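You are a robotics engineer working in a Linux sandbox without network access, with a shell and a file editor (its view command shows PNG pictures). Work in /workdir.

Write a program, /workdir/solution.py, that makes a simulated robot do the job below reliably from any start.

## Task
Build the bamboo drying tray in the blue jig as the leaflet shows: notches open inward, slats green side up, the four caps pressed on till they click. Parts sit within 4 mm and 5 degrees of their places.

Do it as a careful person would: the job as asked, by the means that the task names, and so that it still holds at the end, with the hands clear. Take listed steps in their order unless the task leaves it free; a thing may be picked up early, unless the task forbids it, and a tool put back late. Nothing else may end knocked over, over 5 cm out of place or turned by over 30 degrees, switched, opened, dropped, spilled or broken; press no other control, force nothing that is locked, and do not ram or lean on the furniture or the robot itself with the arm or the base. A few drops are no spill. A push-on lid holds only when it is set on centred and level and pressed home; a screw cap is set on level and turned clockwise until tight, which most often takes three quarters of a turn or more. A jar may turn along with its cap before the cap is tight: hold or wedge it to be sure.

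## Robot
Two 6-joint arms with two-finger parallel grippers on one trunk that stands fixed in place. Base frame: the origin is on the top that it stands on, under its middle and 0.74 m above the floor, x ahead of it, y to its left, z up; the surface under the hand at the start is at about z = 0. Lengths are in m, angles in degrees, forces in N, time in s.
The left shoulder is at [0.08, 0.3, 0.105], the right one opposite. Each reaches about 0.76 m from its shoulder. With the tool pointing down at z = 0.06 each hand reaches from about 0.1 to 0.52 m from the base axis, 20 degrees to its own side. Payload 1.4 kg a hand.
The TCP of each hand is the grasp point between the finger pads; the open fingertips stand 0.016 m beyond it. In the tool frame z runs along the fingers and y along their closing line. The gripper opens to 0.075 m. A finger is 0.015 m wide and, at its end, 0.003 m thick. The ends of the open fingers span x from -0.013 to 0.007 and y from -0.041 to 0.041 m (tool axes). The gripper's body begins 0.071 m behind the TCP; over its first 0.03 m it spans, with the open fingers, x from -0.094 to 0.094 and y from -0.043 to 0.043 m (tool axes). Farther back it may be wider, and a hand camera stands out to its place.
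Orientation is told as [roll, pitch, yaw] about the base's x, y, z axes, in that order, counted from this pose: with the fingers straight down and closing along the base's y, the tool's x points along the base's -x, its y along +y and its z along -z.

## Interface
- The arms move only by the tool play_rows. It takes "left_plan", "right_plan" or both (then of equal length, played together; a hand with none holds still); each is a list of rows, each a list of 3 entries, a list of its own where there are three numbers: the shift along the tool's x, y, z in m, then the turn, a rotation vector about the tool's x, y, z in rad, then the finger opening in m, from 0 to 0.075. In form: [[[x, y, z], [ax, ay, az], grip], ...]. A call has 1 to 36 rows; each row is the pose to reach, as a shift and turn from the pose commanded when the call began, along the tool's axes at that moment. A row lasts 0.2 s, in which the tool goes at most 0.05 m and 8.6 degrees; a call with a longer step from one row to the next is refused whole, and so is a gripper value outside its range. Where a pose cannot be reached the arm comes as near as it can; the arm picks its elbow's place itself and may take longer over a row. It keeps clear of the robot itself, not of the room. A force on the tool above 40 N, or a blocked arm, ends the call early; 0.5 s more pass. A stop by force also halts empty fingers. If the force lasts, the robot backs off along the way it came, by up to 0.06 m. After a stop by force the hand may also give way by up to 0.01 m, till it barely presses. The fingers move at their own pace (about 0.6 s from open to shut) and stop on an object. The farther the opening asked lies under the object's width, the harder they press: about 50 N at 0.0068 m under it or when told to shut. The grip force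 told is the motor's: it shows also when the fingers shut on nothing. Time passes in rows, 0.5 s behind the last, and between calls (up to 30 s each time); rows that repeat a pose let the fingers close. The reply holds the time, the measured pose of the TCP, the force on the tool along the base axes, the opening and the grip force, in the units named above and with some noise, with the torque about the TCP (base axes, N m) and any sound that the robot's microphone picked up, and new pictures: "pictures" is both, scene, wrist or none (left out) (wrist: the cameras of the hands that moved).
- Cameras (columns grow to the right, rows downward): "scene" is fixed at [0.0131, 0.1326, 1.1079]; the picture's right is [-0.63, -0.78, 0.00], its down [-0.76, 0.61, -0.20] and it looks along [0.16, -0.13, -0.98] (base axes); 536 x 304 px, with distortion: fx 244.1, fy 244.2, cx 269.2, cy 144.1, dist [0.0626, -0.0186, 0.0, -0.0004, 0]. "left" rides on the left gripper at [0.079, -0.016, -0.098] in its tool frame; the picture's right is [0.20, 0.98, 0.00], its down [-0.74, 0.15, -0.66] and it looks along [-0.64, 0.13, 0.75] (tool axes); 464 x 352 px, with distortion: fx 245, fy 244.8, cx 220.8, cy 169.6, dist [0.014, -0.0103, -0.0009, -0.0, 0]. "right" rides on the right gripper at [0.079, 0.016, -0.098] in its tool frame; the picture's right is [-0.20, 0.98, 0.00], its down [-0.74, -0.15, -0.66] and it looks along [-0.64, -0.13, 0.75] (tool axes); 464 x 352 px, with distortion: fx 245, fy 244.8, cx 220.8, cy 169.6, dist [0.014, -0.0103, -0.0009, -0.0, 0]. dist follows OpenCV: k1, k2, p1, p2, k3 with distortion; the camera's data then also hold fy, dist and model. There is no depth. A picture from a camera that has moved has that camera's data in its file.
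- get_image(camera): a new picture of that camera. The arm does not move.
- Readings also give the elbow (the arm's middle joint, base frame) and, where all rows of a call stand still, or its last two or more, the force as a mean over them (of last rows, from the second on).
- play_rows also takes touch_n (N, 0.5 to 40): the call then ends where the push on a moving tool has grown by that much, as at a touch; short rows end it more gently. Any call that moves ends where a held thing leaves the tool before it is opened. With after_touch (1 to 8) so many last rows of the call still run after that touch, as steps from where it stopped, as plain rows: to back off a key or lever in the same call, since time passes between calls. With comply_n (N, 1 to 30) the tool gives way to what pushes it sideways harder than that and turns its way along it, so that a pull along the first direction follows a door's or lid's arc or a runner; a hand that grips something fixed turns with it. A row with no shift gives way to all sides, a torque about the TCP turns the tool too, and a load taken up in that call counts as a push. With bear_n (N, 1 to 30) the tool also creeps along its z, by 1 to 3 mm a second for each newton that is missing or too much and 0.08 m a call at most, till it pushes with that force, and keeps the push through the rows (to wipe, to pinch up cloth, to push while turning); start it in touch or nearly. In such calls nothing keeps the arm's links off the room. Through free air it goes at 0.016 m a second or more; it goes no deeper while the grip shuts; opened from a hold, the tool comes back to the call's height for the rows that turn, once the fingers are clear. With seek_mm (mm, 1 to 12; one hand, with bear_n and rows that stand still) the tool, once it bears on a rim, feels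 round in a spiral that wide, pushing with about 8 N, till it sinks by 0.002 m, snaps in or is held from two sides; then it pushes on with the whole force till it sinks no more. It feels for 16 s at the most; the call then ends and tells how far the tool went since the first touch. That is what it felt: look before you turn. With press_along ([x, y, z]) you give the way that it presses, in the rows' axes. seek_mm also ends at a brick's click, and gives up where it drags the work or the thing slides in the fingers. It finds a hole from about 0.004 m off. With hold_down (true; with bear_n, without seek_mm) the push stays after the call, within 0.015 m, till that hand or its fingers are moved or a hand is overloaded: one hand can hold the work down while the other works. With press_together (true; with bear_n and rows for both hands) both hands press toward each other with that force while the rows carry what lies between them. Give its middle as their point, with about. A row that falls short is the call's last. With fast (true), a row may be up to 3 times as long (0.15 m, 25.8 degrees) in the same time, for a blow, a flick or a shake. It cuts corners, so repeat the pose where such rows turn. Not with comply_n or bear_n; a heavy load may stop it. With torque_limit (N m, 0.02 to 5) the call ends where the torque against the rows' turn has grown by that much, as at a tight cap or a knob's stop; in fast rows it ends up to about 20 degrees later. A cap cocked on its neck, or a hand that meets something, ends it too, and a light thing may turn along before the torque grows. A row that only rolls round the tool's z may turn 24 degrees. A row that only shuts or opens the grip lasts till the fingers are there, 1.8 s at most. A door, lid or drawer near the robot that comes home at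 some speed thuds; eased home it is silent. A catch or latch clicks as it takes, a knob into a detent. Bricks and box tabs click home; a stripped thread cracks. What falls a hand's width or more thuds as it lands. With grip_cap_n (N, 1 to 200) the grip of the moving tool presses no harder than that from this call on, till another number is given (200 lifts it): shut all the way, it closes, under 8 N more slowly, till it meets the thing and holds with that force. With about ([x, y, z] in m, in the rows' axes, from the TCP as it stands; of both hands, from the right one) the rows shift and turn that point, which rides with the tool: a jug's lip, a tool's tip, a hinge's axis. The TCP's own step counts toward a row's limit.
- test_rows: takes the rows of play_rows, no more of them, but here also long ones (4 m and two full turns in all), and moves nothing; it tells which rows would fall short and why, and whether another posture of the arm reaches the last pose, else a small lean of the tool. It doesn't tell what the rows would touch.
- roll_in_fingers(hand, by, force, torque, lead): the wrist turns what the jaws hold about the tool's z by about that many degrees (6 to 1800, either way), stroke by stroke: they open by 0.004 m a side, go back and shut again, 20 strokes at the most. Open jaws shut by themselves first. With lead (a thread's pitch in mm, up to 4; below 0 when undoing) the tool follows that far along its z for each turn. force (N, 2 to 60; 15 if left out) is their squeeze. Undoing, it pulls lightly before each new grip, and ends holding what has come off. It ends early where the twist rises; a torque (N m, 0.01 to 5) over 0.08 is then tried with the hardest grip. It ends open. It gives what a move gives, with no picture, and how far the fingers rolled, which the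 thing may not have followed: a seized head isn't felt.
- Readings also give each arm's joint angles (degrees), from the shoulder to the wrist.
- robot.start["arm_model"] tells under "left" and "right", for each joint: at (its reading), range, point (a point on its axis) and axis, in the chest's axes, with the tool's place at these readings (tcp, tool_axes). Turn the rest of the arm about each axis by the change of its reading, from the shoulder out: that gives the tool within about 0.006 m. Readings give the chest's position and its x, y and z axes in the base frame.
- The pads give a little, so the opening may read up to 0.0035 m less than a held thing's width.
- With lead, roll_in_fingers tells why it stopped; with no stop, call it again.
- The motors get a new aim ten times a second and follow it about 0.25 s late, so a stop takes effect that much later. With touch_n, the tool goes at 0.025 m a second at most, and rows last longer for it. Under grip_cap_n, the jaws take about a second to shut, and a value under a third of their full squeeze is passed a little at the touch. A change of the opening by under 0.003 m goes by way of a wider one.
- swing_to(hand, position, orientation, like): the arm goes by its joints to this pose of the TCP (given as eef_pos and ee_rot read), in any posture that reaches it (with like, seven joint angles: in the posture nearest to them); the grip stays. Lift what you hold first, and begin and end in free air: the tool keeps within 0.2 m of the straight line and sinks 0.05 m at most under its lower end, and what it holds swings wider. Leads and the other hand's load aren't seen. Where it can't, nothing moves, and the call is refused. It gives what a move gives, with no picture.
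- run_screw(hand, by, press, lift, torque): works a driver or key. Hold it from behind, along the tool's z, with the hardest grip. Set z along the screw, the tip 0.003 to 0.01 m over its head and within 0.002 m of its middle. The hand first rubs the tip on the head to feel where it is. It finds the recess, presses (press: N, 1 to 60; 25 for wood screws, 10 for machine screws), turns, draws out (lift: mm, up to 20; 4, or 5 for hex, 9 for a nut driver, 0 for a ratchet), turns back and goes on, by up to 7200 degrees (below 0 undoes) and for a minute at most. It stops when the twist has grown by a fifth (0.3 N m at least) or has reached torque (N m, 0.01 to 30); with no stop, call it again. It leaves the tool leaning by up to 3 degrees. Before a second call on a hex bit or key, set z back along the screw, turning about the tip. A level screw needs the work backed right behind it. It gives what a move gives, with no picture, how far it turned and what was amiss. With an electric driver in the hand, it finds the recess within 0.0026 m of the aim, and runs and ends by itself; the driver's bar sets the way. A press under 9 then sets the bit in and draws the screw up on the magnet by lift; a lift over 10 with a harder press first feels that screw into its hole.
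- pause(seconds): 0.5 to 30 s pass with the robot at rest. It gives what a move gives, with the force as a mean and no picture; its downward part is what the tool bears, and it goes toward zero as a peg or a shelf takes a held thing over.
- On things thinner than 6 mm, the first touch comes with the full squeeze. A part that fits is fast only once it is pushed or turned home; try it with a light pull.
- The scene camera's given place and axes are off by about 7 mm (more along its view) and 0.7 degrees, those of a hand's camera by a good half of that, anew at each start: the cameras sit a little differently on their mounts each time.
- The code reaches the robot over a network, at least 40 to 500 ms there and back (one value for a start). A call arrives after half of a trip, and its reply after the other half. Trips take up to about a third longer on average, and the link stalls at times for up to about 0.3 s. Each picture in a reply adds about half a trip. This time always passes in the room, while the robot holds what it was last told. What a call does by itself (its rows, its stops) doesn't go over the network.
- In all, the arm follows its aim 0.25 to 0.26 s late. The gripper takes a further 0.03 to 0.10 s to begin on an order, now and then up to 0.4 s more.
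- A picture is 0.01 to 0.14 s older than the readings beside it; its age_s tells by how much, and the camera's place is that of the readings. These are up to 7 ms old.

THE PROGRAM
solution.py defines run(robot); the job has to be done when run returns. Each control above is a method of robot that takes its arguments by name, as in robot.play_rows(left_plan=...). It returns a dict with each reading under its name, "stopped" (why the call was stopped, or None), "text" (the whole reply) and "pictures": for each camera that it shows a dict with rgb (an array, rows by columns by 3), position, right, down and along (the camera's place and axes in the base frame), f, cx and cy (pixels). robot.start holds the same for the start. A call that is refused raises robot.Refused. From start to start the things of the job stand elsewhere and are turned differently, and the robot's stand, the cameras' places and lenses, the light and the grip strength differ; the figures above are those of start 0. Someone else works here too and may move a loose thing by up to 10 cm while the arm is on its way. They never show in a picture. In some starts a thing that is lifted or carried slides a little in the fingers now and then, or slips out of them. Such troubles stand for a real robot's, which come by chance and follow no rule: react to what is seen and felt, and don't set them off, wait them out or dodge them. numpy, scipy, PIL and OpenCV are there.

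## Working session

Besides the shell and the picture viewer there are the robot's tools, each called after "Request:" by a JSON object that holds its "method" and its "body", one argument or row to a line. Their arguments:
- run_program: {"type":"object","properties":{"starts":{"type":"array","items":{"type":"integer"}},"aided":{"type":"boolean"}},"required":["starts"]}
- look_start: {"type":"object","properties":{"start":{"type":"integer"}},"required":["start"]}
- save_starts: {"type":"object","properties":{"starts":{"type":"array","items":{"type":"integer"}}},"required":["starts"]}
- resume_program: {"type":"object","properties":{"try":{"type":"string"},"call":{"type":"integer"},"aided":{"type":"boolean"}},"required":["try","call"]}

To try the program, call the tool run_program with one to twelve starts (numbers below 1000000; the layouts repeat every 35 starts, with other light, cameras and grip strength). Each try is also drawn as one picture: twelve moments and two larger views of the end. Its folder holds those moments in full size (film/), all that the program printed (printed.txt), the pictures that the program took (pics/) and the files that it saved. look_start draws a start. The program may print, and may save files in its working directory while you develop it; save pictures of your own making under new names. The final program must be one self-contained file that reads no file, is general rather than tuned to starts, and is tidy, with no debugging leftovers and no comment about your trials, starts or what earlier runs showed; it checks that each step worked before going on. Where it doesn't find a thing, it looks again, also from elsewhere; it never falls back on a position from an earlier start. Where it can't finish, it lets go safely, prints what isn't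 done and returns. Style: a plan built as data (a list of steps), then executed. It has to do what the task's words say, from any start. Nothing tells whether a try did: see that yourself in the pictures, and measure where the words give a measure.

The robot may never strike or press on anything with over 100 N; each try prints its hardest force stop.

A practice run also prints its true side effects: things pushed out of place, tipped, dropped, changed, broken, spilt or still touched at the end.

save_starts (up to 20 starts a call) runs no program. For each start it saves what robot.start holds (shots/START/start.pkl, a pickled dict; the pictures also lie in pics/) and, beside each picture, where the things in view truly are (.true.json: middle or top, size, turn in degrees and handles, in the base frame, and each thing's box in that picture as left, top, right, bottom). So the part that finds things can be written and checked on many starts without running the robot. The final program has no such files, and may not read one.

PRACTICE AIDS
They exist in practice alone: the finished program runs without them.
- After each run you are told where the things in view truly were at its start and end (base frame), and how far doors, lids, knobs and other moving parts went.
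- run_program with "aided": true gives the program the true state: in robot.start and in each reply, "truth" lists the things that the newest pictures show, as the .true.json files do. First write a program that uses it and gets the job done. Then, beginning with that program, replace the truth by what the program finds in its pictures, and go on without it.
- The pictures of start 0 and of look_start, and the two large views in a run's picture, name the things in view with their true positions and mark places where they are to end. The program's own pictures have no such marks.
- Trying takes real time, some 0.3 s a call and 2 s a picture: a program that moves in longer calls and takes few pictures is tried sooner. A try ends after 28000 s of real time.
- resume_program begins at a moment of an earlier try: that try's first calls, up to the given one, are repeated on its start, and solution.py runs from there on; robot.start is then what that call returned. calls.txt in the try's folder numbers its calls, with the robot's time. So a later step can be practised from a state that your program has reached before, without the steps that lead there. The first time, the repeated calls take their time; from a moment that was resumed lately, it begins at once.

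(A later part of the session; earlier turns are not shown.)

Request:
{"method": "run_program", "body": {
  "starts": [111,113,115,117,118,120,121,123,124,125,127,130]
}}

```text
start 111: the program ran to its end; ended at 2071 s after 467 calls; force stops 5, the hardest at 40 N; side effects: none; picture: runs/023_start111/film.png
truly, at the start (base frame, m): pinned foot batten middle [0.492, -0.003, 0.028], turned 1.0 degrees; notched rail middle [0.365, -0.21, 0.009], turned -1.0 degrees; brown cover strip middle [0.334, -0.303, 0.005], turned -3.0 degrees; pinned foot batten middle [0.543, 0.017, 0.028], turned -4.0 degrees; notched rail middle [0.376, -0.253, 0.009], turned 0.0 degrees; brown cover strip middle [0.379, -0.357, 0.005], turned -1.0 degrees; green bamboo slat middle [0.231, 0.281, 0.005], turned 1.0 degrees; green bamboo slat middle [0.308, 0.286, 0.005], turned 9.0 degrees; green bamboo slat middle [0.115, 0.117, 0.005], turned 153.0 degrees; green bamboo slat middle [0.367, 0.278, 0.005], turned -173.0 degrees; green bamboo slat middle [0.408, 0.263, 0.005], turned 1.0 degrees; green bamboo slat middle [0.47, 0.22, 0.005], turned 155.0 degrees; green bamboo slat middle [0.711, 0.289, 0.005], turned 122.0 degrees; green bamboo slat middle [0.542, 0.257, 0.005], turned -2.0 degrees; green bamboo slat middle [0.601, 0.301, 0.005], turned -1.0 degrees; bamboo pin cap middle [0.502, -0.156, 0.01], turned 34.0 degrees
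truly, at the end (base frame, m): pinned foot batten middle [0.333, 0.128, 0.04], turned 90.0 degrees; notched rail middle [0.405, -0.004, 0.035], turned 90.0 degrees; brown cover strip middle [0.26, -0.005, 0.051], turned 90.0 degrees; pinned foot batten middle [0.332, -0.137, 0.04], turned 90.0 degrees; brown cover strip middle [0.405, -0.004, 0.051], turned 90.0 degrees; green bamboo slat middle [0.334, 0.023, 0.041], turned -89.0 degrees; green bamboo slat middle [0.334, -0.058, 0.041], turned 91.0 degrees; green bamboo slat middle [0.333, 0.05, 0.041], turned -89.0 degrees; green bamboo slat middle [0.333, -0.085, 0.041], turned -90.0 degrees; green bamboo slat middle [0.333, -0.005, 0.041], turned -89.0 degrees; green bamboo slat middle [0.333, -0.032, 0.041], turned 91.0 degrees; green bamboo slat middle [0.334, 0.076, 0.041], turned 91.0 degrees; green bamboo slat middle [0.333, -0.113, 0.041], turned -89.0 degrees; green bamboo slat middle [0.334, 0.104, 0.041], turned -89.0 degrees; bamboo pin cap middle [0.404, -0.136, 0.065], turned 14.0 degrees; bamboo pin cap middle [0.26, -0.137, 0.065], turned -97.0 degrees
While trying to fit the batten at x = +0.000, y = -0.132 of the jig: the right arm was stopped: stopped in row 19 (right hand): the force on the tool passed its limit at 40 N (the readings are from after the stop); the commanded pose is now the measured one
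While trying to fit the batten at x = +0.000, y = -0.132 of the jig: the batten lies otherwise than it did
While trying to fit the slat at x = +0.000, y = -0.054 of the jig: the slat is not where it was
While trying to fit the slat at x = +0.000, y = +0.081 of the jig: the slat does not sit in the fingers as it was taken
While trying to fit the cap at x = +0.072, y = +0.132 of the jig: the cap lies otherwise than it did
While trying to fit the cap at x = +0.072, y = +0.132 of the jig: the right arm was stopped: stopped in row 32 (right hand): the force on the tool passed its limit at 40 N (the readings are from after the stop); the commanded pose is now the measured one
While trying to fit the cap at x = +0.072, y = +0.132 of the jig: the right arm was stopped: stopped in row 3 (right hand): the force on the tool passed its limit at 40 N (the readings are from after the stop); the commanded pose is now the measured one
While trying to fit the cap at x = +0.072, y = +0.132 of the jig: the right arm was stopped: stopped in row 4 (right hand): the force on the tool passed its limit at 40 N (the readings are from after the stop); the commanded pose is now the measured one
While trying to fit the cap at x = +0.072, y = +0.132 of the jig: the right arm was stopped: stopped in row 4 (right hand): the force on the tool passed its limit at 40 N (the readings are from after the stop); the commanded pose is now the measured one
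END calls 467 sim 2071.3 real 3040 cpu 122

start 113: the program ran to its end; ended at 1904 s after 416 calls; force stops 0; side effects: none; picture: runs/023_start113/film.png
truly, at the start (base frame, m): pinned foot batten middle [0.481, -0.163, 0.028], turned -6.0 degrees; notched rail middle [0.35, -0.4, 0.009], turned -6.0 degrees; brown cover strip middle [0.376, -0.505, 0.005], turned 0.0 degrees; pinned foot batten middle [0.596, -0.204, 0.028], turned -170.0 degrees; notched rail middle [0.378, -0.459, 0.009], turned -2.0 degrees; brown cover strip middle [0.3, -0.551, 0.005], turned -4.0 degrees; green bamboo slat middle [0.12, -0.119, 0.005], turned -101.0 degrees; green bamboo slat middle [0.131, 0.051, 0.005], turned -148.0 degrees; green bamboo slat middle [0.279, 0.077, 0.005], turned 16.0 degrees; green bamboo slat middle [0.354, 0.087, 0.005], turned 7.0 degrees; green bamboo slat middle [0.409, 0.048, 0.005], turned -3.0 degrees; green bamboo slat middle [0.449, 0.042, 0.005], turned -5.0 degrees; green bamboo slat middle [0.517, 0.049, 0.005], turned 1.0 degrees; green bamboo slat middle [0.579, -0.01, 0.005], turned 166.0 degrees; green bamboo slat middle [0.712, 0.135, 0.005], turned -77.0 degrees; bamboo pin cap middle [0.537, -0.397, 0.01], turned 148.0 degrees
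truly, at the end (base frame, m): pinned foot batten middle [0.332, -0.073, 0.04], turned -90.0 degrees; notched rail middle [0.261, -0.205, 0.035], turned -90.0 degrees; brown cover strip middle [0.261, -0.205, 0.051], turned 90.0 degrees; pinned foot batten middle [0.333, -0.337, 0.04], turned 90.0 degrees; notched rail middle [0.405, -0.205, 0.035], turned 90.0 degrees; brown cover strip middle [0.405, -0.205, 0.051], turned 90.0 degrees; green bamboo slat middle [0.333, -0.178, 0.041], turned 90.0 degrees; green bamboo slat middle [0.334, -0.205, 0.041], turned 90.0 degrees; green bamboo slat middle [0.334, -0.286, 0.041], turned -90.0 degrees; green bamboo slat middle [0.334, -0.259, 0.041], turned -90.0 degrees; green bamboo slat middle [0.334, -0.313, 0.041], turned -90.0 degrees; green bamboo slat middle [0.333, -0.232, 0.041], turned -90.0 degrees; green bamboo slat middle [0.334, -0.124, 0.041], turned 90.0 degrees; green bamboo slat middle [0.332, -0.151, 0.041], turned 90.0 degrees; green bamboo slat middle [0.333, -0.097, 0.041], turned -90.0 degrees; bamboo pin cap middle [0.405, -0.337, 0.065], turned -152.0 degrees
While trying to fit the slat at x = +0.000, y = +0.054 of the jig: the slat is not where it was
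While trying to fit the strip at x = +0.072, y = +0.000 of the jig: the strip is not seen in its place
END calls 416 sim 1903.6 real 2662 cpu 123

start 115: the program ran to its end; ended at 2529 s after 538 calls; force stops 0; side effects: none; picture: runs/023_start115/film.png
truly, at the start (base frame, m): pinned foot batten middle [0.485, -0.193, 0.028], turned -4.0 degrees; notched rail middle [0.342, -0.413, 0.009], turned 1.0 degrees; brown cover strip middle [0.331, -0.541, 0.005], turned 1.0 degrees; pinned foot batten middle [0.546, -0.254, 0.028], turned -4.0 degrees; notched rail middle [0.376, -0.453, 0.009], turned 0.0 degrees; brown cover strip middle [0.313, -0.588, 0.005], turned -178.0 degrees; green bamboo slat middle [0.079, -0.116, 0.005], turned 76.0 degrees; green bamboo slat middle [0.248, 0.068, 0.005], turned -24.0 degrees; green bamboo slat middle [0.13, 0.018, 0.005], turned 10.0 degrees; green bamboo slat middle [0.476, 0.016, 0.005], turned -1.0 degrees; green bamboo slat middle [0.327, 0.104, 0.005], turned 0.0 degrees; green bamboo slat middle [0.356, -0.042, 0.005], turned 89.0 degrees; green bamboo slat middle [0.606, -0.157, 0.005], turned 13.0 degrees; green bamboo slat middle [0.605, 0.127, 0.005], turned -180.0 degrees; green bamboo slat middle [0.55, 0.078, 0.005], turned 4.0 degrees; bamboo pin cap middle [0.652, -0.482, 0.01], turned 87.0 degrees
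truly, at the end (base frame, m): pinned foot batten middle [0.33, -0.073, 0.04], turned -90.0 degrees; notched rail middle [0.259, -0.206, 0.035], turned -90.0 degrees; brown cover strip middle [0.403, -0.206, 0.051], turned 90.0 degrees; pinned foot batten middle [0.332, -0.338, 0.04], turned -90.0 degrees; notched rail middle [0.404, -0.206, 0.035], turned 90.0 degrees; brown cover strip middle [0.259, -0.206, 0.051], turned -90.0 degrees; green bamboo slat middle [0.332, -0.233, 0.041], turned -90.0 degrees; green bamboo slat middle [0.333, -0.287, 0.041], turned -90.0 degrees; green bamboo slat middle [0.333, -0.206, 0.041], turned -90.0 degrees; green bamboo slat middle [0.332, -0.26, 0.041], turned -90.0 degrees; green bamboo slat middle [0.333, -0.314, 0.041], turned -90.0 degrees; green bamboo slat middle [0.332, -0.098, 0.041], turned 90.0 degrees; green bamboo slat middle [0.332, -0.152, 0.041], turned -90.0 degrees; green bamboo slat middle [0.33, -0.125, 0.041], turned -90.0 degrees; green bamboo slat middle [0.332, -0.179, 0.041], turned 90.0 degrees; bamboo pin cap middle [0.26, -0.338, 0.065], turned 27.0 degrees
While trying to fit the rail at x = +0.072, y = +0.000 of the jig: the rail lies otherwise than it did
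While trying to fit the slat at x = +0.000, y = +0.054 of the jig: the slat did not come between the fingers
While trying to fit the slat at x = +0.000, y = +0.054 of the jig: the slat does not sit in the fingers as it was taken
While trying to fit the slat at x = +0.000, y = +0.054 of the jig: the right arm was stopped: held back by something
While trying to fit the slat at x = +0.000, y = +0.081 of the jig: the slat did not come between the fingers
While trying to fit the slat at x = +0.000, y = +0.081 of the jig: the slat did not come between the fingers
END calls 538 sim 2529.2 real 3489 cpu 210

start 117: the program ran to its end; ended at 2047 s after 466 calls; force stops 0; side effects: none; picture: runs/023_start117/film.png
truly, at the start (base frame, m): pinned foot batten middle [0.59, 0.051, 0.028], turned 177.0 degrees; notched rail middle [0.299, -0.202, 0.009], turned 2.0 degrees; brown cover strip middle [0.354, -0.315, 0.005], turned 1.0 degrees; pinned foot batten middle [0.513, -0.012, 0.028], turned 5.0 degrees; notched rail middle [0.36, -0.249, 0.009], turned -1.0 degrees; brown cover strip middle [0.378, -0.361, 0.005], turned -1.0 degrees; green bamboo slat middle [0.138, 0.215, 0.005], turned -173.0 degrees; green bamboo slat middle [0.224, 0.228, 0.005], turned -30.0 degrees; green bamboo slat middle [0.304, 0.29, 0.005], turned 9.0 degrees; green bamboo slat middle [0.352, 0.246, 0.005], turned 3.0 degrees; green bamboo slat middle [0.398, 0.292, 0.005], turned 7.0 degrees; green bamboo slat middle [0.44, 0.293, 0.005], turned -3.0 degrees; green bamboo slat middle [0.499, 0.214, 0.005], turned 0.0 degrees; green bamboo slat middle [0.645, 0.347, 0.005], turned -179.0 degrees; green bamboo slat middle [0.558, 0.318, 0.005], turned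 -9.0 degrees; bamboo pin cap middle [0.564, -0.188, 0.01], turned -3.0 degrees
truly, at the end (base frame, m): pinned foot batten middle [0.333, -0.137, 0.04], turned -90.0 degrees; notched rail middle [0.26, -0.006, 0.035], turned -90.0 degrees; brown cover strip middle [0.261, -0.005, 0.051], turned 90.0 degrees; pinned foot batten middle [0.332, 0.127, 0.04], turned 90.0 degrees; notched rail middle [0.405, -0.005, 0.035], turned 90.0 degrees; brown cover strip middle [0.404, -0.006, 0.051], turned 90.0 degrees; green bamboo slat middle [0.334, 0.075, 0.041], turned 91.0 degrees; green bamboo slat middle [0.334, 0.048, 0.041], turned -89.0 degrees; green bamboo slat middle [0.334, 0.021, 0.041], turned 91.0 degrees; green bamboo slat middle [0.333, -0.113, 0.041], turned 91.0 degrees; green bamboo slat middle [0.333, -0.059, 0.041], turned 91.0 degrees; green bamboo slat middle [0.334, -0.086, 0.041], turned -89.0 degrees; green bamboo slat middle [0.334, -0.006, 0.041], turned 91.0 degrees; green bamboo slat middle [0.334, 0.102, 0.041], turned 91.0 degrees; green bamboo slat middle [0.333, -0.032, 0.041], turned -89.0 degrees; bamboo pin cap middle [0.404, 0.127, 0.065], turned 37.0 degrees
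While trying to fit the batten at x = +0.000, y = +0.132 of the jig: the batten does not sit in the fingers as it was taken
While trying to fit the slat at x = +0.000, y = +0.054 of the jig: the slat does not sit in the fingers as it was taken
While trying to fit the slat at x = +0.000, y = +0.108 of the jig: the slat did not come between the fingers
While trying to fit the slat at x = +0.000, y = +0.108 of the jig: the slat did not come between the fingers
END calls 466 sim 2047.2 real 2839 cpu 114

start 118: the program ran to its end; ended at 2024 s after 434 calls; force stops 0; side effects: none; picture: runs/023_start118/film.png
truly, at the start (base frame, m): pinned foot batten middle [0.484, 0.022, 0.028], turned -1.0 degrees; notched rail middle [0.409, -0.21, 0.009], turned -2.0 degrees; brown cover strip middle [0.358, -0.32, 0.005], turned 0.0 degrees; pinned foot batten middle [0.556, 0.048, 0.028], turned 2.0 degrees; notched rail middle [0.404, -0.255, 0.009], turned -1.0 degrees; brown cover strip middle [0.376, -0.357, 0.005], turned 0.0 degrees; green bamboo slat middle [0.189, 0.302, 0.005], turned 128.0 degrees; green bamboo slat middle [0.279, 0.246, 0.005], turned -1.0 degrees; green bamboo slat middle [0.315, 0.292, 0.005], turned 3.0 degrees; green bamboo slat middle [0.352, 0.307, 0.005], turned 0.0 degrees; green bamboo slat middle [0.415, 0.262, 0.005], turned -3.0 degrees; green bamboo slat middle [0.451, 0.263, 0.005], turned -1.0 degrees; green bamboo slat middle [0.498, 0.224, 0.005], turned 178.0 degrees; green bamboo slat middle [0.608, 0.204, 0.005], turned -1.0 degrees; green bamboo slat middle [0.674, 0.314, 0.005], turned -91.0 degrees; bamboo pin cap middle [0.54, -0.13, 0.01], turned -157.0 degrees
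truly, at the end (base frame, m): pinned foot batten middle [0.331, 0.127, 0.04], turned 90.0 degrees; notched rail middle [0.405, -0.004, 0.035], turned 90.0 degrees; brown cover strip middle [0.26, -0.005, 0.051], turned 90.0 degrees; pinned foot batten middle [0.333, -0.137, 0.04], turned 90.0 degrees; notched rail middle [0.26, -0.006, 0.035], turned -90.0 degrees; brown cover strip middle [0.404, -0.005, 0.051], turned 90.0 degrees; green bamboo slat middle [0.333, 0.075, 0.041], turned -89.0 degrees; green bamboo slat middle [0.333, -0.006, 0.041], turned 91.0 degrees; green bamboo slat middle [0.333, 0.022, 0.041], turned -89.0 degrees; green bamboo slat middle [0.334, -0.032, 0.041], turned -89.0 degrees; green bamboo slat middle [0.334, -0.113, 0.041], turned 91.0 degrees; green bamboo slat middle [0.334, -0.059, 0.041], turned -89.0 degrees; green bamboo slat middle [0.334, -0.086, 0.041], turned 91.0 degrees; green bamboo slat middle [0.333, 0.103, 0.041], turned 91.0 degrees; green bamboo slat middle [0.333, 0.049, 0.041], turned -89.0 degrees; bamboo pin cap middle [0.405, -0.137, 0.065], turned -178.0 degrees
While trying to fit the slat at x = +0.000, y = +0.108 of the jig: the slat does not sit in the fingers as it was taken
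END calls 434 sim 2024.2 real 2941 cpu 96

start 120: the program ran to its end; ended at 1858 s after 411 calls; force stops 0; side effects: none; picture: runs/023_start120/film.png
truly, at the start (base frame, m): pinned foot batten middle [0.462, -0.005, 0.028], turned 1.0 degrees; notched rail middle [0.319, -0.203, 0.009], turned 174.0 degrees; brown cover strip middle [0.38, -0.308, 0.005], turned -4.0 degrees; pinned foot batten middle [0.514, -0.055, 0.028], turned 1.0 degrees; notched rail middle [0.376, -0.253, 0.009], turned 0.0 degrees; brown cover strip middle [0.326, -0.392, 0.005], turned -174.0 degrees; green bamboo slat middle [0.207, 0.276, 0.005], turned -27.0 degrees; green bamboo slat middle [0.28, 0.288, 0.005], turned -3.0 degrees; green bamboo slat middle [0.326, 0.301, 0.005], turned -2.0 degrees; green bamboo slat middle [0.367, 0.25, 0.005], turned -3.0 degrees; green bamboo slat middle [0.416, 0.248, 0.005], turned -176.0 degrees; green bamboo slat middle [0.465, 0.224, 0.005], turned 1.0 degrees; green bamboo slat middle [0.505, 0.246, 0.005], turned 2.0 degrees; green bamboo slat middle [0.691, 0.321, 0.005], turned 161.0 degrees; green bamboo slat middle [0.56, 0.145, 0.005], turned -12.0 degrees; bamboo pin cap middle [0.579, -0.137, 0.01], turned 146.0 degrees
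truly, at the end (base frame, m): pinned foot batten middle [0.332, 0.127, 0.04], turned 90.0 degrees; notched rail middle [0.261, -0.005, 0.035], turned -90.0 degrees; brown cover strip middle [0.26, -0.006, 0.051], turned 90.0 degrees; pinned foot batten middle [0.333, -0.137, 0.04], turned -90.0 degrees; notched rail middle [0.405, -0.005, 0.035], turned 90.0 degrees; brown cover strip middle [0.404, -0.006, 0.051], turned -90.0 degrees; green bamboo slat middle [0.334, 0.049, 0.041], turned 90.0 degrees; green bamboo slat middle [0.334, 0.022, 0.041], turned -90.0 degrees; green bamboo slat middle [0.334, -0.032, 0.041], turned -90.0 degrees; green bamboo slat middle [0.334, -0.086, 0.041], turned 90.0 degrees; green bamboo slat middle [0.334, -0.113, 0.041], turned -90.0 degrees; green bamboo slat middle [0.334, -0.005, 0.041], turned 90.0 degrees; green bamboo slat middle [0.334, -0.059, 0.041], turned -90.0 degrees; green bamboo slat middle [0.334, 0.103, 0.041], turned 90.0 degrees; green bamboo slat middle [0.334, 0.076, 0.041], turned 90.0 degrees; bamboo pin cap middle [0.261, -0.137, 0.065], turned 166.0 degrees
While trying to fit the slat at x = +0.000, y = +0.081 of the jig: the slat does not sit in the fingers as it was taken
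While trying to fit the slat at x = +0.000, y = +0.108 of the jig: the slat did not come between the fingers
While trying to fit the slat at x = +0.000, y = +0.108 of the jig: the slat did not come between the fingers
END calls 411 sim 1857.6 real 2567 cpu 116

start 121: the program ran to its end; ended at 1927 s after 447 calls; force stops 0; side effects: none; picture: runs/023_start121/film.png
truly, at the start (base frame, m): pinned foot batten middle [0.482, -0.117, 0.028], turned -4.0 degrees; notched rail middle [0.279, -0.294, 0.009], turned 177.0 degrees; brown cover strip middle [0.376, -0.405, 0.005], turned 0.0 degrees; pinned foot batten middle [0.55, -0.075, 0.028], turned 6.0 degrees; notched rail middle [0.427, -0.351, 0.009], turned -175.0 degrees; brown cover strip middle [0.416, -0.48, 0.005], turned -7.0 degrees; green bamboo slat middle [0.26, 0.185, 0.005], turned -7.0 degrees; green bamboo slat middle [0.314, 0.138, 0.005], turned 9.0 degrees; green bamboo slat middle [0.123, 0.133, 0.005], turned 18.0 degrees; green bamboo slat middle [0.364, 0.16, 0.005], turned 5.0 degrees; green bamboo slat middle [0.427, 0.161, 0.005], turned 4.0 degrees; green bamboo slat middle [0.681, 0.238, 0.005], turned -111.0 degrees; green bamboo slat middle [0.464, 0.157, 0.005], turned -1.0 degrees; green bamboo slat middle [0.533, 0.055, 0.005], turned -90.0 degrees; green bamboo slat middle [0.515, 0.167, 0.005], turned 0.0 degrees; bamboo pin cap middle [0.556, -0.23, 0.01], turned -85.0 degrees
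truly, at the end (base frame, m): pinned foot batten middle [0.332, 0.027, 0.04], turned -90.0 degrees; notched rail middle [0.261, -0.105, 0.035], turned -90.0 degrees; brown cover strip middle [0.405, -0.105, 0.051], turned 90.0 degrees; pinned foot batten middle [0.333, -0.237, 0.04], turned -90.0 degrees; notched rail middle [0.405, -0.105, 0.035], turned 90.0 degrees; brown cover strip middle [0.261, -0.104, 0.051], turned 90.0 degrees; green bamboo slat middle [0.334, -0.213, 0.041], turned -90.0 degrees; green bamboo slat middle [0.334, -0.159, 0.041], turned -90.0 degrees; green bamboo slat middle [0.334, -0.024, 0.041], turned -90.0 degrees; green bamboo slat middle [0.334, -0.105, 0.041], turned 90.0 degrees; green bamboo slat middle [0.333, -0.078, 0.041], turned 90.0 degrees; green bamboo slat middle [0.333, 0.003, 0.041], turned -90.0 degrees; green bamboo slat middle [0.333, -0.186, 0.041], turned -90.0 degrees; green bamboo slat middle [0.334, -0.051, 0.041], turned -90.0 degrees; green bamboo slat middle [0.334, -0.132, 0.041], turned 90.0 degrees; bamboo pin cap middle [0.261, -0.237, 0.065], turned -125.0 degrees
While trying to fit the slat at x = +0.000, y = -0.108 of the jig: the slat is not where it was
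While trying to fit the slat at x = +0.000, y = -0.027 of the jig: the slat is not seen in its place
While trying to fit the slat at x = +0.000, y = +0.108 of the jig: the slat lies otherwise than it did
END calls 447 sim 1926.5 real 2862 cpu 111

start 123: the program ran to its end; ended at 1889 s after 412 calls; force stops 0; side effects: none; picture: runs/023_start123/film.png
truly, at the start (base frame, m): pinned foot batten middle [0.477, -0.006, 0.028], turned 1.0 degrees; notched rail middle [0.363, -0.204, 0.009], turned -1.0 degrees; brown cover strip middle [0.342, -0.317, 0.005], turned 1.0 degrees; pinned foot batten middle [0.546, 0.007, 0.028], turned -16.0 degrees; notched rail middle [0.357, -0.262, 0.009], turned 0.0 degrees; brown cover strip middle [0.376, -0.357, 0.005], turned 0.0 degrees; green bamboo slat middle [0.192, 0.324, 0.005], turned -47.0 degrees; green bamboo slat middle [0.094, 0.134, 0.005], turned 126.0 degrees; green bamboo slat middle [0.295, 0.25, 0.005], turned 1.0 degrees; green bamboo slat middle [0.346, 0.254, 0.005], turned -8.0 degrees; green bamboo slat middle [0.388, 0.283, 0.005], turned 2.0 degrees; green bamboo slat middle [0.442, 0.269, 0.005], turned -8.0 degrees; green bamboo slat middle [0.486, 0.236, 0.005], turned -1.0 degrees; green bamboo slat middle [0.546, 0.198, 0.005], turned 0.0 degrees; green bamboo slat middle [0.653, 0.312, 0.005], turned 116.0 degrees; bamboo pin cap middle [0.611, 0.129, 0.01], turned -73.0 degrees
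truly, at the end (base frame, m): pinned foot batten middle [0.333, 0.127, 0.04], turned 90.0 degrees; notched rail middle [0.405, -0.005, 0.035], turned 90.0 degrees; brown cover strip middle [0.261, -0.005, 0.051], turned 90.0 degrees; pinned foot batten middle [0.333, -0.137, 0.04], turned -90.0 degrees; notched rail middle [0.26, -0.006, 0.035], turned -90.0 degrees; brown cover strip middle [0.405, -0.005, 0.051], turned 90.0 degrees; green bamboo slat middle [0.334, 0.103, 0.041], turned 91.0 degrees; green bamboo slat middle [0.334, 0.076, 0.041], turned -89.0 degrees; green bamboo slat middle [0.333, -0.032, 0.041], turned 91.0 degrees; green bamboo slat middle [0.334, -0.005, 0.041], turned -89.0 degrees; green bamboo slat middle [0.334, 0.022, 0.041], turned -89.0 degrees; green bamboo slat middle [0.334, -0.113, 0.041], turned 91.0 degrees; green bamboo slat middle [0.334, -0.059, 0.041], turned -89.0 degrees; green bamboo slat middle [0.333, -0.086, 0.041], turned 91.0 degrees; green bamboo slat middle [0.333, 0.049, 0.041], turned 91.0 degrees; bamboo pin cap middle [0.405, 0.127, 0.065], turned -92.0 degrees
While trying to fit the rail at x = -0.072, y = +0.000 of the jig: the rail is not where it was
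END calls 412 sim 1888.8 real 2677 cpu 121

start 124: the program ran to its end; ended at 1967 s after 467 calls; force stops 0; side effects: none; picture: runs/023_start124/film.png
truly, at the start (base frame, m): pinned foot batten middle [0.484, -0.067, 0.028], turned 3.0 degrees; notched rail middle [0.175, -0.183, 0.009], turned 103.0 degrees; brown cover strip middle [0.384, -0.407, 0.005], turned 2.0 degrees; pinned foot batten middle [0.549, -0.221, 0.028], turned -8.0 degrees; notched rail middle [0.431, -0.358, 0.009], turned 2.0 degrees; brown cover strip middle [0.372, -0.462, 0.005], turned -1.0 degrees; green bamboo slat middle [0.088, 0.065, 0.005], turned 167.0 degrees; green bamboo slat middle [0.253, 0.155, 0.005], turned 168.0 degrees; green bamboo slat middle [0.331, 0.18, 0.005], turned 1.0 degrees; green bamboo slat middle [0.372, 0.155, 0.005], turned 5.0 degrees; green bamboo slat middle [0.416, 0.155, 0.005], turned -2.0 degrees; green bamboo slat middle [0.451, 0.163, 0.005], turned -1.0 degrees; green bamboo slat middle [0.515, 0.146, 0.005], turned 2.0 degrees; green bamboo slat middle [0.584, 0.064, 0.005], turned 178.0 degrees; green bamboo slat middle [0.674, 0.204, 0.005], turned -179.0 degrees; bamboo pin cap middle [0.47, -0.288, 0.01], turned -158.0 degrees
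truly, at the end (base frame, m): pinned foot batten middle [0.333, 0.027, 0.04], turned -90.0 degrees; notched rail middle [0.261, -0.105, 0.035], turned -90.0 degrees; brown cover strip middle [0.405, -0.105, 0.051], turned 90.0 degrees; pinned foot batten middle [0.333, -0.237, 0.04], turned -90.0 degrees; notched rail middle [0.405, -0.106, 0.035], turned 90.0 degrees; brown cover strip middle [0.261, -0.105, 0.051], turned 90.0 degrees; green bamboo slat middle [0.334, -0.025, 0.041], turned -90.0 degrees; green bamboo slat middle [0.333, -0.213, 0.041], turned 90.0 degrees; green bamboo slat middle [0.334, -0.133, 0.041], turned -90.0 degrees; green bamboo slat middle [0.334, -0.186, 0.041], turned -90.0 degrees; green bamboo slat middle [0.333, -0.079, 0.041], turned 90.0 degrees; green bamboo slat middle [0.334, -0.16, 0.041], turned -90.0 degrees; green bamboo slat middle [0.334, -0.106, 0.041], turned 90.0 degrees; green bamboo slat middle [0.334, -0.052, 0.041], turned -90.0 degrees; green bamboo slat middle [0.334, 0.002, 0.041], turned -90.0 degrees; bamboo pin cap middle [0.261, -0.237, 0.065], turned -158.0 degrees
While trying to fit the slat at x = +0.000, y = -0.054 of the jig: the slat lies otherwise than it did
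While trying to fit the slat at x = +0.000, y = -0.054 of the jig: the slat lies otherwise than it did
While trying to fit the slat at x = +0.000, y = +0.054 of the jig: the slat did not come between the fingers
While trying to fit the slat at x = +0.000, y = +0.108 of the jig: the slat did not come between the fingers
While trying to fit the cap at x = +0.072, y = +0.132 of the jig: something is in the way of the cap
END calls 467 sim 1966.9 real 2944 cpu 111

start 125: the program ran to its end; ended at 1904 s after 431 calls; force stops 0; side effects: none; picture: runs/023_start125/film.png
truly, at the start (base frame, m): pinned foot batten middle [0.485, -0.173, 0.028], turned 2.0 degrees; notched rail middle [0.376, -0.401, 0.009], turned 0.0 degrees; brown cover strip middle [0.578, -0.552, 0.005], turned -79.0 degrees; pinned foot batten middle [0.547, -0.124, 0.028], turned -1.0 degrees; notched rail middle [0.348, -0.446, 0.009], turned -2.0 degrees; brown cover strip middle [0.296, -0.511, 0.005], turned 7.0 degrees; green bamboo slat middle [0.141, 0.091, 0.005], turned -131.0 degrees; green bamboo slat middle [0.151, -0.078, 0.005], turned 139.0 degrees; green bamboo slat middle [0.263, 0.067, 0.005], turned 26.0 degrees; green bamboo slat middle [0.368, 0.069, 0.005], turned -11.0 degrees; green bamboo slat middle [0.329, -0.038, 0.005], turned 87.0 degrees; green bamboo slat middle [0.432, 0.066, 0.005], turned -5.0 degrees; green bamboo slat middle [0.596, -0.01, 0.005], turned -8.0 degrees; green bamboo slat middle [0.529, 0.068, 0.005], turned -2.0 degrees; green bamboo slat middle [0.65, 0.092, 0.005], turned -91.0 degrees; bamboo pin cap middle [0.479, -0.008, 0.01], turned 43.0 degrees
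truly, at the end (base frame, m): pinned foot batten middle [0.331, -0.073, 0.04], turned -90.0 degrees; notched rail middle [0.26, -0.205, 0.035], turned -90.0 degrees; brown cover strip middle [0.26, -0.205, 0.051], turned 90.0 degrees; pinned foot batten middle [0.333, -0.337, 0.04], turned -90.0 degrees; notched rail middle [0.405, -0.204, 0.035], turned 90.0 degrees; brown cover strip middle [0.404, -0.205, 0.051], turned 90.0 degrees; green bamboo slat middle [0.334, -0.232, 0.041], turned 90.0 degrees; green bamboo slat middle [0.334, -0.205, 0.041], turned 90.0 degrees; green bamboo slat middle [0.334, -0.313, 0.041], turned -90.0 degrees; green bamboo slat middle [0.334, -0.286, 0.041], turned -90.0 degrees; green bamboo slat middle [0.333, -0.123, 0.041], turned 90.0 degrees; green bamboo slat middle [0.334, -0.259, 0.041], turned -90.0 degrees; green bamboo slat middle [0.333, -0.097, 0.041], turned -90.0 degrees; green bamboo slat middle [0.333, -0.177, 0.041], turned -90.0 degrees; green bamboo slat middle [0.333, -0.151, 0.041], turned -90.0 degrees; bamboo pin cap middle [0.261, -0.337, 0.065], turned 2.0 degrees
While trying to fit the rail at x = +0.072, y = +0.000 of the jig: the right arm was stopped: stopped in row 7 (right hand): the held thing left the tool; the commanded pose is now the measured one
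While trying to fit the rail at x = +0.072, y = +0.000 of the jig: the rail has slipped out of the fingers
While trying to fit the strip at x = +0.072, y = +0.000 of the jig: the strip is not seen in its place
END calls 431 sim 1903.6 real 2743 cpu 134

start 127: the program ran to its end; ended at 3461 s after 672 calls; force stops 0; side effects: dt cap1 is still touched; picture: runs/023_start127/film.png
truly, at the start (base frame, m): pinned foot batten middle [0.486, 0.046, 0.028], turned -8.0 degrees; notched rail middle [0.407, -0.195, 0.009], turned -177.0 degrees; brown cover strip middle [0.275, -0.311, 0.005], turned -2.0 degrees; pinned foot batten middle [0.55, -0.038, 0.028], turned -5.0 degrees; notched rail middle [0.376, -0.253, 0.009], turned 0.0 degrees; brown cover strip middle [0.376, -0.357, 0.005], turned 0.0 degrees; green bamboo slat middle [0.205, 0.204, 0.005], turned -31.0 degrees; green bamboo slat middle [0.426, 0.307, 0.005], turned -23.0 degrees; green bamboo slat middle [0.325, 0.293, 0.005], turned -1.0 degrees; green bamboo slat middle [0.365, 0.266, 0.005], turned 1.0 degrees; green bamboo slat middle [0.441, 0.053, 0.005], turned -180.0 degrees; green bamboo slat middle [0.707, 0.299, 0.005], turned -148.0 degrees; green bamboo slat middle [0.494, 0.299, 0.005], turned -5.0 degrees; green bamboo slat middle [0.612, 0.315, 0.005], turned 20.0 degrees; green bamboo slat middle [0.598, 0.146, 0.005], turned -177.0 degrees; bamboo pin cap middle [0.603, -0.359, 0.01], turned 102.0 degrees
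truly, at the end (base frame, m): pinned foot batten middle [0.332, 0.127, 0.04], turned 90.0 degrees; notched rail middle [0.259, -0.006, 0.035], turned -90.0 degrees; brown cover strip middle [0.259, -0.006, 0.051], turned 90.0 degrees; pinned foot batten middle [0.33, -0.137, 0.04], turned -90.0 degrees; notched rail middle [0.404, -0.006, 0.035], turned 90.0 degrees; brown cover strip middle [0.404, -0.005, 0.051], turned 90.0 degrees; green bamboo slat middle [0.33, -0.114, 0.041], turned -90.0 degrees; green bamboo slat middle [0.331, -0.086, 0.041], turned -90.0 degrees; green bamboo slat middle [0.331, -0.033, 0.041], turned -90.0 degrees; green bamboo slat middle [0.331, -0.06, 0.041], turned 90.0 degrees; green bamboo slat middle [0.333, 0.102, 0.041], turned -90.0 degrees; green bamboo slat middle [0.332, 0.022, 0.041], turned -90.0 degrees; green bamboo slat middle [0.331, -0.006, 0.041], turned -90.0 degrees; green bamboo slat middle [0.331, 0.048, 0.041], turned 90.0 degrees; green bamboo slat middle [0.333, 0.075, 0.041], turned -90.0 degrees; bamboo pin cap middle [0.404, 0.127, 0.065], turned 163.0 degrees
While trying to fit the slat at x = +0.000, y = +0.027 of the jig: the slat lies otherwise than it did
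While trying to fit the slat at x = +0.000, y = +0.027 of the jig: the slat lies otherwise than it did
While trying to fit the slat at x = +0.000, y = +0.027 of the jig: the slat lies otherwise than it did
While trying to fit the slat at x = +0.000, y = +0.027 of the jig: the slat is not where it was
While trying to fit the slat at x = +0.000, y = +0.027 of the jig: the slat did not come between the fingers
While trying to fit the slat at x = +0.000, y = +0.027 of the jig: the slat lies otherwise than it did
While trying to fit the slat at x = +0.000, y = +0.027 of the jig: the slat did not come between the fingers
While trying to fit the slat at x = +0.000, y = +0.027 of the jig: the slat has to be looked for where it was laid down
While trying to fit the slat at x = +0.000, y = +0.054 of the jig: the slat lies otherwise than it did
While trying to fit the slat at x = +0.000, y = +0.054 of the jig: the slat lies otherwise than it did
While trying to fit the slat at x = +0.000, y = +0.054 of the jig: the slat does not sit in the fingers as it was taken
While trying to fit the slat at x = +0.000, y = +0.054 of the jig: something is in the way of the slat
While trying to fit the slat at x = +0.000, y = +0.054 of the jig: something is in the way of the slat
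While trying to fit the slat at x = +0.000, y = +0.054 of the jig: something is in the way of the slat
While trying to fit the slat at x = +0.000, y = +0.081 of the jig: the slat is not where it was
While trying to fit the slat at x = +0.000, y = +0.081 of the jig: the slat did not come between the fingers
While trying to fit the slat at x = +0.000, y = +0.081 of the jig: the slat lies otherwise than it did
While trying to fit the slat at x = +0.000, y = +0.081 of the jig: the slat lies otherwise than it did
While trying to fit the slat at x = +0.000, y = +0.081 of the jig: the slat lies otherwise than it did
While trying to fit the slat at x = +0.000, y = +0.081 of the jig: the slat does not sit in the fingers as it was taken
rkdir/dev/harness.py", line 19, in h
    if time.time()-s.t0>s.limit: raise Exception('real time limit')
                                 ^^^^^^^^^^^^^^^^^^^^^^^^^^^^^^^^^^
Exception: real time limit

END calls 672 sim 3460.3 real 4606 cpu 387

start 130: the program ran to its end; ended at 2070 s after 479 calls; force stops 0; side effects: none; picture: runs/023_start130/film.png
truly, at the start (base frame, m): pinned foot batten middle [0.481, -0.075, 0.028], turned 0.0 degrees; notched rail middle [0.295, -0.301, 0.009], turned -4.0 degrees; brown cover strip middle [0.35, -0.423, 0.005], turned 0.0 degrees; pinned foot batten middle [0.58, -0.042, 0.028], turned -15.0 degrees; notched rail middle [0.355, -0.358, 0.009], turned 0.0 degrees; brown cover strip middle [0.461, -0.481, 0.005], turned 173.0 degrees; green bamboo slat middle [0.174, 0.038, 0.005], turned -24.0 degrees; green bamboo slat middle [0.277, 0.185, 0.005], turned 2.0 degrees; green bamboo slat middle [0.062, 0.132, 0.005], turned 167.0 degrees; green bamboo slat middle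 [0.34, 0.205, 0.005], turned 19.0 degrees; green bamboo slat middle [0.398, 0.197, 0.005], turned -3.0 degrees; green bamboo slat middle [0.481, 0.168, 0.005], turned -7.0 degrees; green bamboo slat middle [0.608, 0.215, 0.005], turned -160.0 degrees; green bamboo slat middle [0.538, 0.223, 0.005], turned 4.0 degrees; green bamboo slat middle [0.444, -0.006, 0.005], turned -3.0 degrees; bamboo pin cap middle [0.474, -0.23, 0.01], turned 111.0 degrees
truly, at the end (base frame, m): pinned foot batten middle [0.333, 0.027, 0.04], turned -90.0 degrees; notched rail middle [0.26, -0.105, 0.035], turned -90.0 degrees; brown cover strip middle [0.261, -0.105, 0.051], turned 90.0 degrees; pinned foot batten middle [0.333, -0.237, 0.04], turned -90.0 degrees; notched rail middle [0.405, -0.104, 0.035], turned 90.0 degrees; brown cover strip middle [0.405, -0.106, 0.051], turned -90.0 degrees; green bamboo slat middle [0.333, -0.212, 0.041], turned -90.0 degrees; green bamboo slat middle [0.333, -0.078, 0.041], turned 90.0 degrees; green bamboo slat middle [0.334, 0.003, 0.041], turned -90.0 degrees; green bamboo slat middle [0.333, -0.105, 0.041], turned 90.0 degrees; green bamboo slat middle [0.334, -0.159, 0.041], turned -90.0 degrees; green bamboo slat middle [0.333, -0.186, 0.041], turned -90.0 degrees; green bamboo slat middle [0.334, -0.051, 0.041], turned -90.0 degrees; green bamboo slat middle [0.333, -0.132, 0.041], turned 90.0 degrees; green bamboo slat middle [0.334, -0.024, 0.041], turned 90.0 degrees; bamboo pin cap middle [0.261, -0.237, 0.065], turned 131.0 degrees
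While trying to fit the slat at x = +0.000, y = +0.108 of the jig: the slat did not come between the fingers
END calls 479 sim 2069.6 real 3112 cpu 131
```

```bash
cd /workdir; cp -r src tmp/src_023; grep -E "jig: (fit|lay|drag|tip|hand)|PRINT|STEP|FOUND" runs/023_start127/log.txt | sed -n '/STEP 12/,/STEP 17/p' | sed -e 's/fit the \([a-z]*\) at x = [^:]*:/\1/' -e 's/While trying to//' | cut -c1-140
```

```text
 186    896  1188| STEP 12 fit the slat at x = +0.000, y = +0.027 of the jig
 186    896  1191| slat fit left cost 5.4 form 0 tilt 36 at 0.010 opening 0.043 from [ 0.277  0.325 -0.   ]
 187    905  1200| PRINT  slat the slat lies otherwise than it did
 187    905  1202| slat fit left cost 5.5 form 0 tilt 36 at 0.027 opening 0.043 from [ 0.281  0.325 -0.   ]
 188    912  1209| PRINT  slat the slat lies otherwise than it did
 188    912  1211| slat fit left cost 6.8 form 0 tilt 36 at 0.027 opening 0.043 from [ 0.294  0.325 -0.   ]
 190    924  1223| PRINT  slat the slat lies otherwise than it did
 190    924  1225| slat lay left cost 7.4 form 0 tilt 42 at -0.015 opening 0.043 from [ 0.267  0.152 -0.   ]
 191    934  1235| PRINT  slat the slat is not where it was
 199    981  1295|   FOUND
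 199    981  1297| slat lay left cost 8.5 form 0 tilt 47 at 0.045 opening 0.073 from [ 0.373  0.303 -0.   ]
 207   1031  1339| PRINT  slat the slat did not come between the fingers
 214   1059  1374|   FOUND
 214   1059  1375| slat lay left cost 6.0 form 0 tilt 47 at 0.073 opening 0.026 from [ 0.392  0.316 -0.   ]
 216   1080  1392| PRINT  slat the slat lies otherwise than it did
 216   1080  1393| slat lay left cost 9.3 form 0 tilt 47 at 0.062 opening 0.055 from [0.401 0.313 0.   ]
 222   1104  1419| PRINT  slat the slat did not come between the fingers
 229   1136  1456|   FOUND
 229   1136  1457| slat lay left cost 7.6 form 0 tilt 47 at 0.073 opening 0.026 from [0.406 0.335 0.   ]
 240   1188  1515| PRINT  slat the slat has to be looked for where it was laid down
 247   1222  1557|   FOUND
 247   1222  1557| slat fit left cost 0.0 form 0 tilt 20 at 0.026 opening 0.026 from [0.184 0.316 0.   ]
 261   1285  1640| STEP 13 fit the slat at x = +0.000, y = +0.054 of the jig
 261   1285  1641| slat lay left cost 24.3 form 0 tilt 47 at 0.073 opening 0.017 from [ 0.282  0.321 -0.   ]
 263   1296  1652| PRINT  slat the slat lies otherwise than it did
 263   1296  1653| slat lay left cost 25.5 form 0 tilt 47 at 0.064 opening 0.015 from [ 0.284  0.317 -0.   ]
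 264   1302  1660| PRINT  slat the slat lies otherwise than it did
 264   1302  1662| slat lay left cost 30.3 form 0 tilt 51 at 0.012 opening 0.017 from [ 0.297  0.331 -0.   ]
 270   1327  1692| PRINT  slat the slat does not sit in the fingers as it was taken
 273   1342  1715| PRINT  slat something is in the way of the slat
 277   1360  1741| PRINT  slat something is in the way of the slat
 280   1375  1763| PRINT  slat something is in the way of the slat
 286   1397  1796| slat fit left cost 0.0 form 0 tilt 20 at 0.026 opening 0.026 from [-0.007  0.227  0.   ]
 299   1452  1874| STEP 14 fit the slat at x = +0.000, y = +0.081 of the jig
 299   1452  1876| slat fit left cost 6.1 form 0 tilt 36 at 0.009 opening 0.073 from [ 0.297  0.332 -0.   ]
 301   1463  1887| PRINT  slat the slat is not where it was
 317   1546  2000|   FOUND
 317   1546  2002| slat lay left cost 7.4 form 0 tilt 42 at -0.015 opening 0.043 from [0.268 0.151 0.   ]
 324   1584  2037| PRINT  slat the slat did not come between the fingers
 332   1628  2089|   FOUND
 332   1628  2090| slat fit left cost 3.7 form 0 tilt 42 at 0.046 opening 0.026 from [ 0.276  0.151 -0.   ]
 336   1661  2121| PRINT  slat the slat lies otherwise than it did
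 336   1661  2122| slat lay left cost 3.9 form 0 tilt 47 at 0.064 opening 0.026 from [ 0.292  0.147 -0.   ]
 338   1673  2134| PRINT  slat the slat lies otherwise than it did
 338   1673  2134| slat fit left cost 4.2 form 0 tilt 42 at 0.046 opening 0.026 from [ 0.279  0.146 -0.   ]
 339   1679  2141| PRINT  slat the slat lies otherwise than it did
 339   1679  2141| slat lay left cost 5.6 form 0 tilt 47 at 0.064 opening 0.026 from [0.304 0.143 0.   ]
 345   1702  2167| PRINT  slat the slat does not sit in the fingers as it was taken
 351   1726  2200| slat fit left cost 0.0 form 0 tilt 20 at 0.026 opening 0.026 from [ 0.192  0.161 -0.   ]
 367   1793  2286| STEP 15 fit the slat at x = +0.000, y = +0.108 of the jig
 367   1793  2286| slat drag left cost 3.0 form 0 tilt 10 at 0.042 opening 0.000 from [0.109 0.058 0.   ]
 379   1859  2366|   FOUND
 379   1859  2367| slat drag left cost 3.1 form 0 tilt 10 at 0.042 opening 0.000 from [0.11  0.057 0.   ]
 393   1952  2470|   FOUND
 393   1952  2470| slat drag left cost 3.1 form 0 tilt 10 at 0.042 opening 0.000 from [0.11  0.058 0.   ]
 407   2047  2578|   FOUND
 407   2047  2579| slat drag left cost 3.1 form 0 tilt 10 at 0.042 opening 0.000 from [0.11  0.058 0.   ]
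 421   2140  2685|   FOUND
 421   2140  2686| slat drag left cost 3.1 form 0 tilt 10 at 0.042 opening 0.000 from [0.109 0.057 0.   ]
 435   2230  2782|   FOUND
 435   2230  2782| slat drag left cost 3.1 form 0 tilt 10 at 0.042 opening 0.000 from [0.11  0.057 0.   ]
 449   2323  2883|   FOUND
 449   2323  2884| slat drag left cost 3.1 form 0 tilt 10 at 0.042 opening 0.000 from [0.11  0.057 0.   ]
 463   2417  2993|   FOUND
 463   2417  2994| slat drag left cost 3.1 form 0 tilt 10 at 0.042 opening 0.000 from [0.11  0.057 0.   ]
 477   2516  3114|   FOUND
 477   2516  3115| slat drag left cost 3.1 form 0 tilt 10 at 0.042 opening 0.000 from [0.11  0.057 0.   ]
 491   2611  3231|   FOUND
 491   2611  3232| slat drag left cost 3.1 form 0 tilt 10 at 0.042 opening 0.000 from [0.111 0.057 0.   ]
 505   2703  3346|   FOUND
 505   2703  3347| slat hand over left cost 8.0 form 1 tilt 28 at -0.044 opening 0.019 from [ 0.115  0.058 -0.   ]
 528   2825  3507| slat fit left cost 0.0 form 0 tilt 20 at 0.026 opening 0.026 from [-0.172 -0.041  0.   ]
 542   2887  3602| STEP 16 check the slats
 546   2910  3633| STEP 17 fit the strip at x = +0.072, y = +0.000 of the jig
```

```bash
cd /workdir; grep -E "jig: (fit|lay|drag|tip|hand)|STOP" runs/023_start111/log.txt | grep -B1 "STOP stop" | sed -e 's/fit the \([a-z]*\) at x = [^:]*:/\1/' | cut -c1-210;  grep -B1 "STOP held" runs/023_start115/log.txt | cut -c1-220
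```

```text
  54    290   374| batten fit right cost 1.1 form 0 tilt 28 at -0.021 opening 0.037 from [ 0.212  0.022 -0.   ]
  57    309   391|    STOP stopped in row 19 (right hand): the forc 19 sent [ 28.8  61.8  25.1  71.5  24.7 -52.1] off [-0.2 -0.6  5.4 -1.6 -0.6  0.3] [ -6.2  -7.4 -21.5  -2.    2.7  -0.7] [10.5, 5.6, 1.5]
--
 428   1923  2840| cap lay right cost 3.4 form 0 tilt 42 at -0.004 opening 0.031 from [ 0.359 -0.338  0.   ]
 429   1932  2849|    STOP stopped in row 32 (right hand): the forc 34 sent [  0.7  63.4  27.   48.9 -25.   34.7] off [-0.1 -0.8  2.9  3.6  0.3 -0.2] [-20.4  -0.3 -17.5   0.    5.8   0.3] [9.2, 0.0, 0.0]
 430   1933  2851| cap lay right cost 3.3 form 0 tilt 42 at -0.005 opening 0.031 from [ 0.359 -0.338  0.   ]
 431   1935  2853|    STOP stopped in row 3 (right hand): the force 36 sent [ -8.2  55.4  41.   39.   19.1 -19.7] off [  8.7   8.  -10.7  16.1 -43.9  54.2] [-27.5   6.6 -43.3   2.6   8.8 -60.1] [9.5, 0.2, -0.1]
 432   1936  2856| cap lay right cost 4.9 form 0 tilt 36 at -0.005 opening 0.031 from [ 0.359 -0.338  0.   ]
 433   1939  2859|    STOP stopped in row 4 (right hand): the force 29 sent [-5.  62.8 27.2 48.2  3.7 -2. ] off [  5.5  -0.2   3.3  10.7 -28.5  36.5] [-44.4   3.1 -28.8  -1.5   6.3 -40. ] [9.6, 0.5, 0.7]
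 434   1940  2861| cap lay right cost 5.2 form 0 tilt 47 at -0.005 opening 0.031 from [ 0.359 -0.338  0.   ]
 435   1943  2864|    STOP stopped in row 4 (right hand): the force 36 sent [-11.7  57.6  27.7  54.7  34.8 -37.9] off [ 12.2   5.2   4.2   9.1 -59.7  72.5] [-46.3   8.4 -98.1  -3.5  20.8 -79.3] [-5.9, -0.3, -4.
 236   1066  1421| fit the slat at x = +0.000, y = +0.054 of the jig: fit right cost 0.1 form 0 tilt 20 at -0.026 opening 0.026 from [0.225 0.071 0.   ]
 237   1074  1429|    STOP held back by something 31 sent [ 15.4  60.4  26.7  83.7  18.5 -78.4] off [-0.2 -1.5  2.2 -6.1  0.4 -0.1] [19.7  4.8  6.9  1.8 -5.1 -0. ] [-10.3, -2.4, -3.7]
```

```bash
cd /workdir; sed -n '/STEP 15/,/STEP 16/p' runs/023_start127/log.txt | grep -E "  drag|settle" | head -14 | cut -c1-150; grep -h -A12 "jig: drag" runs/023_start115/log.txt runs/023_start125/log.txt runs/023_start130/log.txt| grep -E "drag" | sed -e 's/fit the \([a-z]*\) at x = [^:]*:/\1/' | cut -c1-150; cat src/b_shapes.py | sed -n '/^FINGER\b/,/^class Form/p' | head -90
```

```text
 369   1804  2297|    settle [ 0.08  0.19 -0.19  0.16 -0.14  0.17] [ 0.7  0.1 -0.7]
 370   1807  2300|   drag [ 2.  -0.9  0.9 -0.5 -0.7 -0.2]
 371   1812  2304|   drag [-1.2 -2.  -8.  -0.1 -0.7  0.4]
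 383   1899  2401|    settle [-0.05 -0.12  0.03  0.04  0.25  0.  ] [ 1.1 -0.3  1.4]
 384   1903  2405|   drag [ 2.9 -0.6  1.6 -0.4 -1.2  0.3]
 385   1907  2409|   drag [-3.3 -1.7 -8.3  0.2 -0.1  0.2]
 397   1994  2507|    settle [ 0.05  0.05 -0.03  0.02 -0.01 -0.01] [ 1.2 -0.2  0.4]
 398   1997  2511|   drag [ 2.1 -0.9  1.1 -0.5 -1.   0.1]
 399   2002  2515|   drag [-1.3 -3.6 -7.9 -0.  -0.6  0.2]
 411   2087  2614|    settle [-0.03 -0.26  0.3  -0.29  0.16 -0.08] [ 1.1 -0.4  1.5]
 412   2090  2618|   drag [ 1.2 -0.5  1.2 -0.4 -0.9  0.1]
 413   2094  2622|   drag [-2.  -3.5 -8.6 -0.2 -0.7  0.3]
 425   2177  2720|    settle [-0.04  0.05 -0.03  0.1  -0.11 -0.01] [ 0.3 -0.9  0.5]
 426   2180  2723|   drag [ 1.7 -1.2  1.1 -0.5 -0.8 -0.1]
 303   1396  1812| slat drag left cost 0.0 form 0 tilt 20 at -0.008 opening 0.000 from [0.025 0.163 0.   ]
 306   1411  1829|   drag [ 1.  -2.5  1.4 -0.7 -0.8  0. ]
 307   1415  1834|   drag [ 1.4 -6.9 -4.8 -1.6 -0.9  0.1]
 315   1460  1901| slat drag left cost 0.0 form 0 tilt 20 at -0.008 opening 0.000 from [0.026 0.163 0.   ]
 320   1495  1934|   drag [ 1.4 -2.   1.5 -0.6 -0.5  0. ]
 321   1499  1939|   drag [ 1.2 -9.  -2.  -2.1 -1.1 -0.1]
 329   1538  1998| slat drag left cost 0.0 form 0 tilt 20 at -0.008 opening 0.000 from [0.027 0.164 0.   ]
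 334   1574  2035|   drag [ 1.1 -2.2  2.  -0.7 -0.5  0. ]
 335   1578  2039|   drag [ 1.2 -8.8 -2.3 -2.  -1.1 -0.2]
 343   1621  2096| slat drag left cost 0.0 form 0 tilt 20 at -0.008 opening 0.000 from [0.028 0.164 0.   ]
 348   1656  2129|   drag [ 0.6 -2.6  1.6 -0.7 -0.6 -0.2]
 349   1660  2134|   drag [ 2.  -8.6 -2.9 -2.  -1.2 -0.2]
 358   1706  2194| slat drag left cost 0.0 form 0 tilt 20 at -0.008 opening 0.000 from [0.029 0.164 0.   ]
 363   1742  2227|   drag [ 0.7 -2.4  1.5 -0.6 -0.6 -0.1]
 364   1746  2232|   drag [ 0.6 -6.9 -4.9 -1.7 -0.8 -0.2]
FINGER = np.array([[14.9, -5.7, 6.5, -0.3, 2.4], [-12, -29.4, 7, 0.6, 6.9],
                   [-53.2, -66.9, 5.1, 3.4, 25.8], [-63, -80, 5.1, 3.4, 24.5]]) * MM


def finger_shape(sign, has_plate):
    solids = [Solid([(x, sign * y, s[0]) for s in FINGER[k:k + 2] for x in s[1:3] for y in s[3:]], HAND)
              for k in range(3)]
    if has_plate:
        return Shape(solids + [box((-0.02, 0.005), (-sign * 0.0342, sign * 0.0255), (-0.085, -0.0623), HAND)])
    return Shape(solids + [box((-0.09, 0), (sign * 0.002, sign * 0.0255), (-0.085, -0.0625), HAND)])


FORMS = {kind: [Form(kind, solids, *way) for way in LIES[kind]] for kind, solids in part_solids().items()}
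UPRIGHT = {kind: forms[0] for kind, forms in FORMS.items()}
FINGERS = {"left": (finger_shape(1, True), finger_shape(-1, False)),
           "right": (finger_shape(1, False), finger_shape(-1, True))}
PALM = Shape([box((-0.07, 0.002), (-0.042, 0.042), (-0.15, -0.069), HAND)])
```

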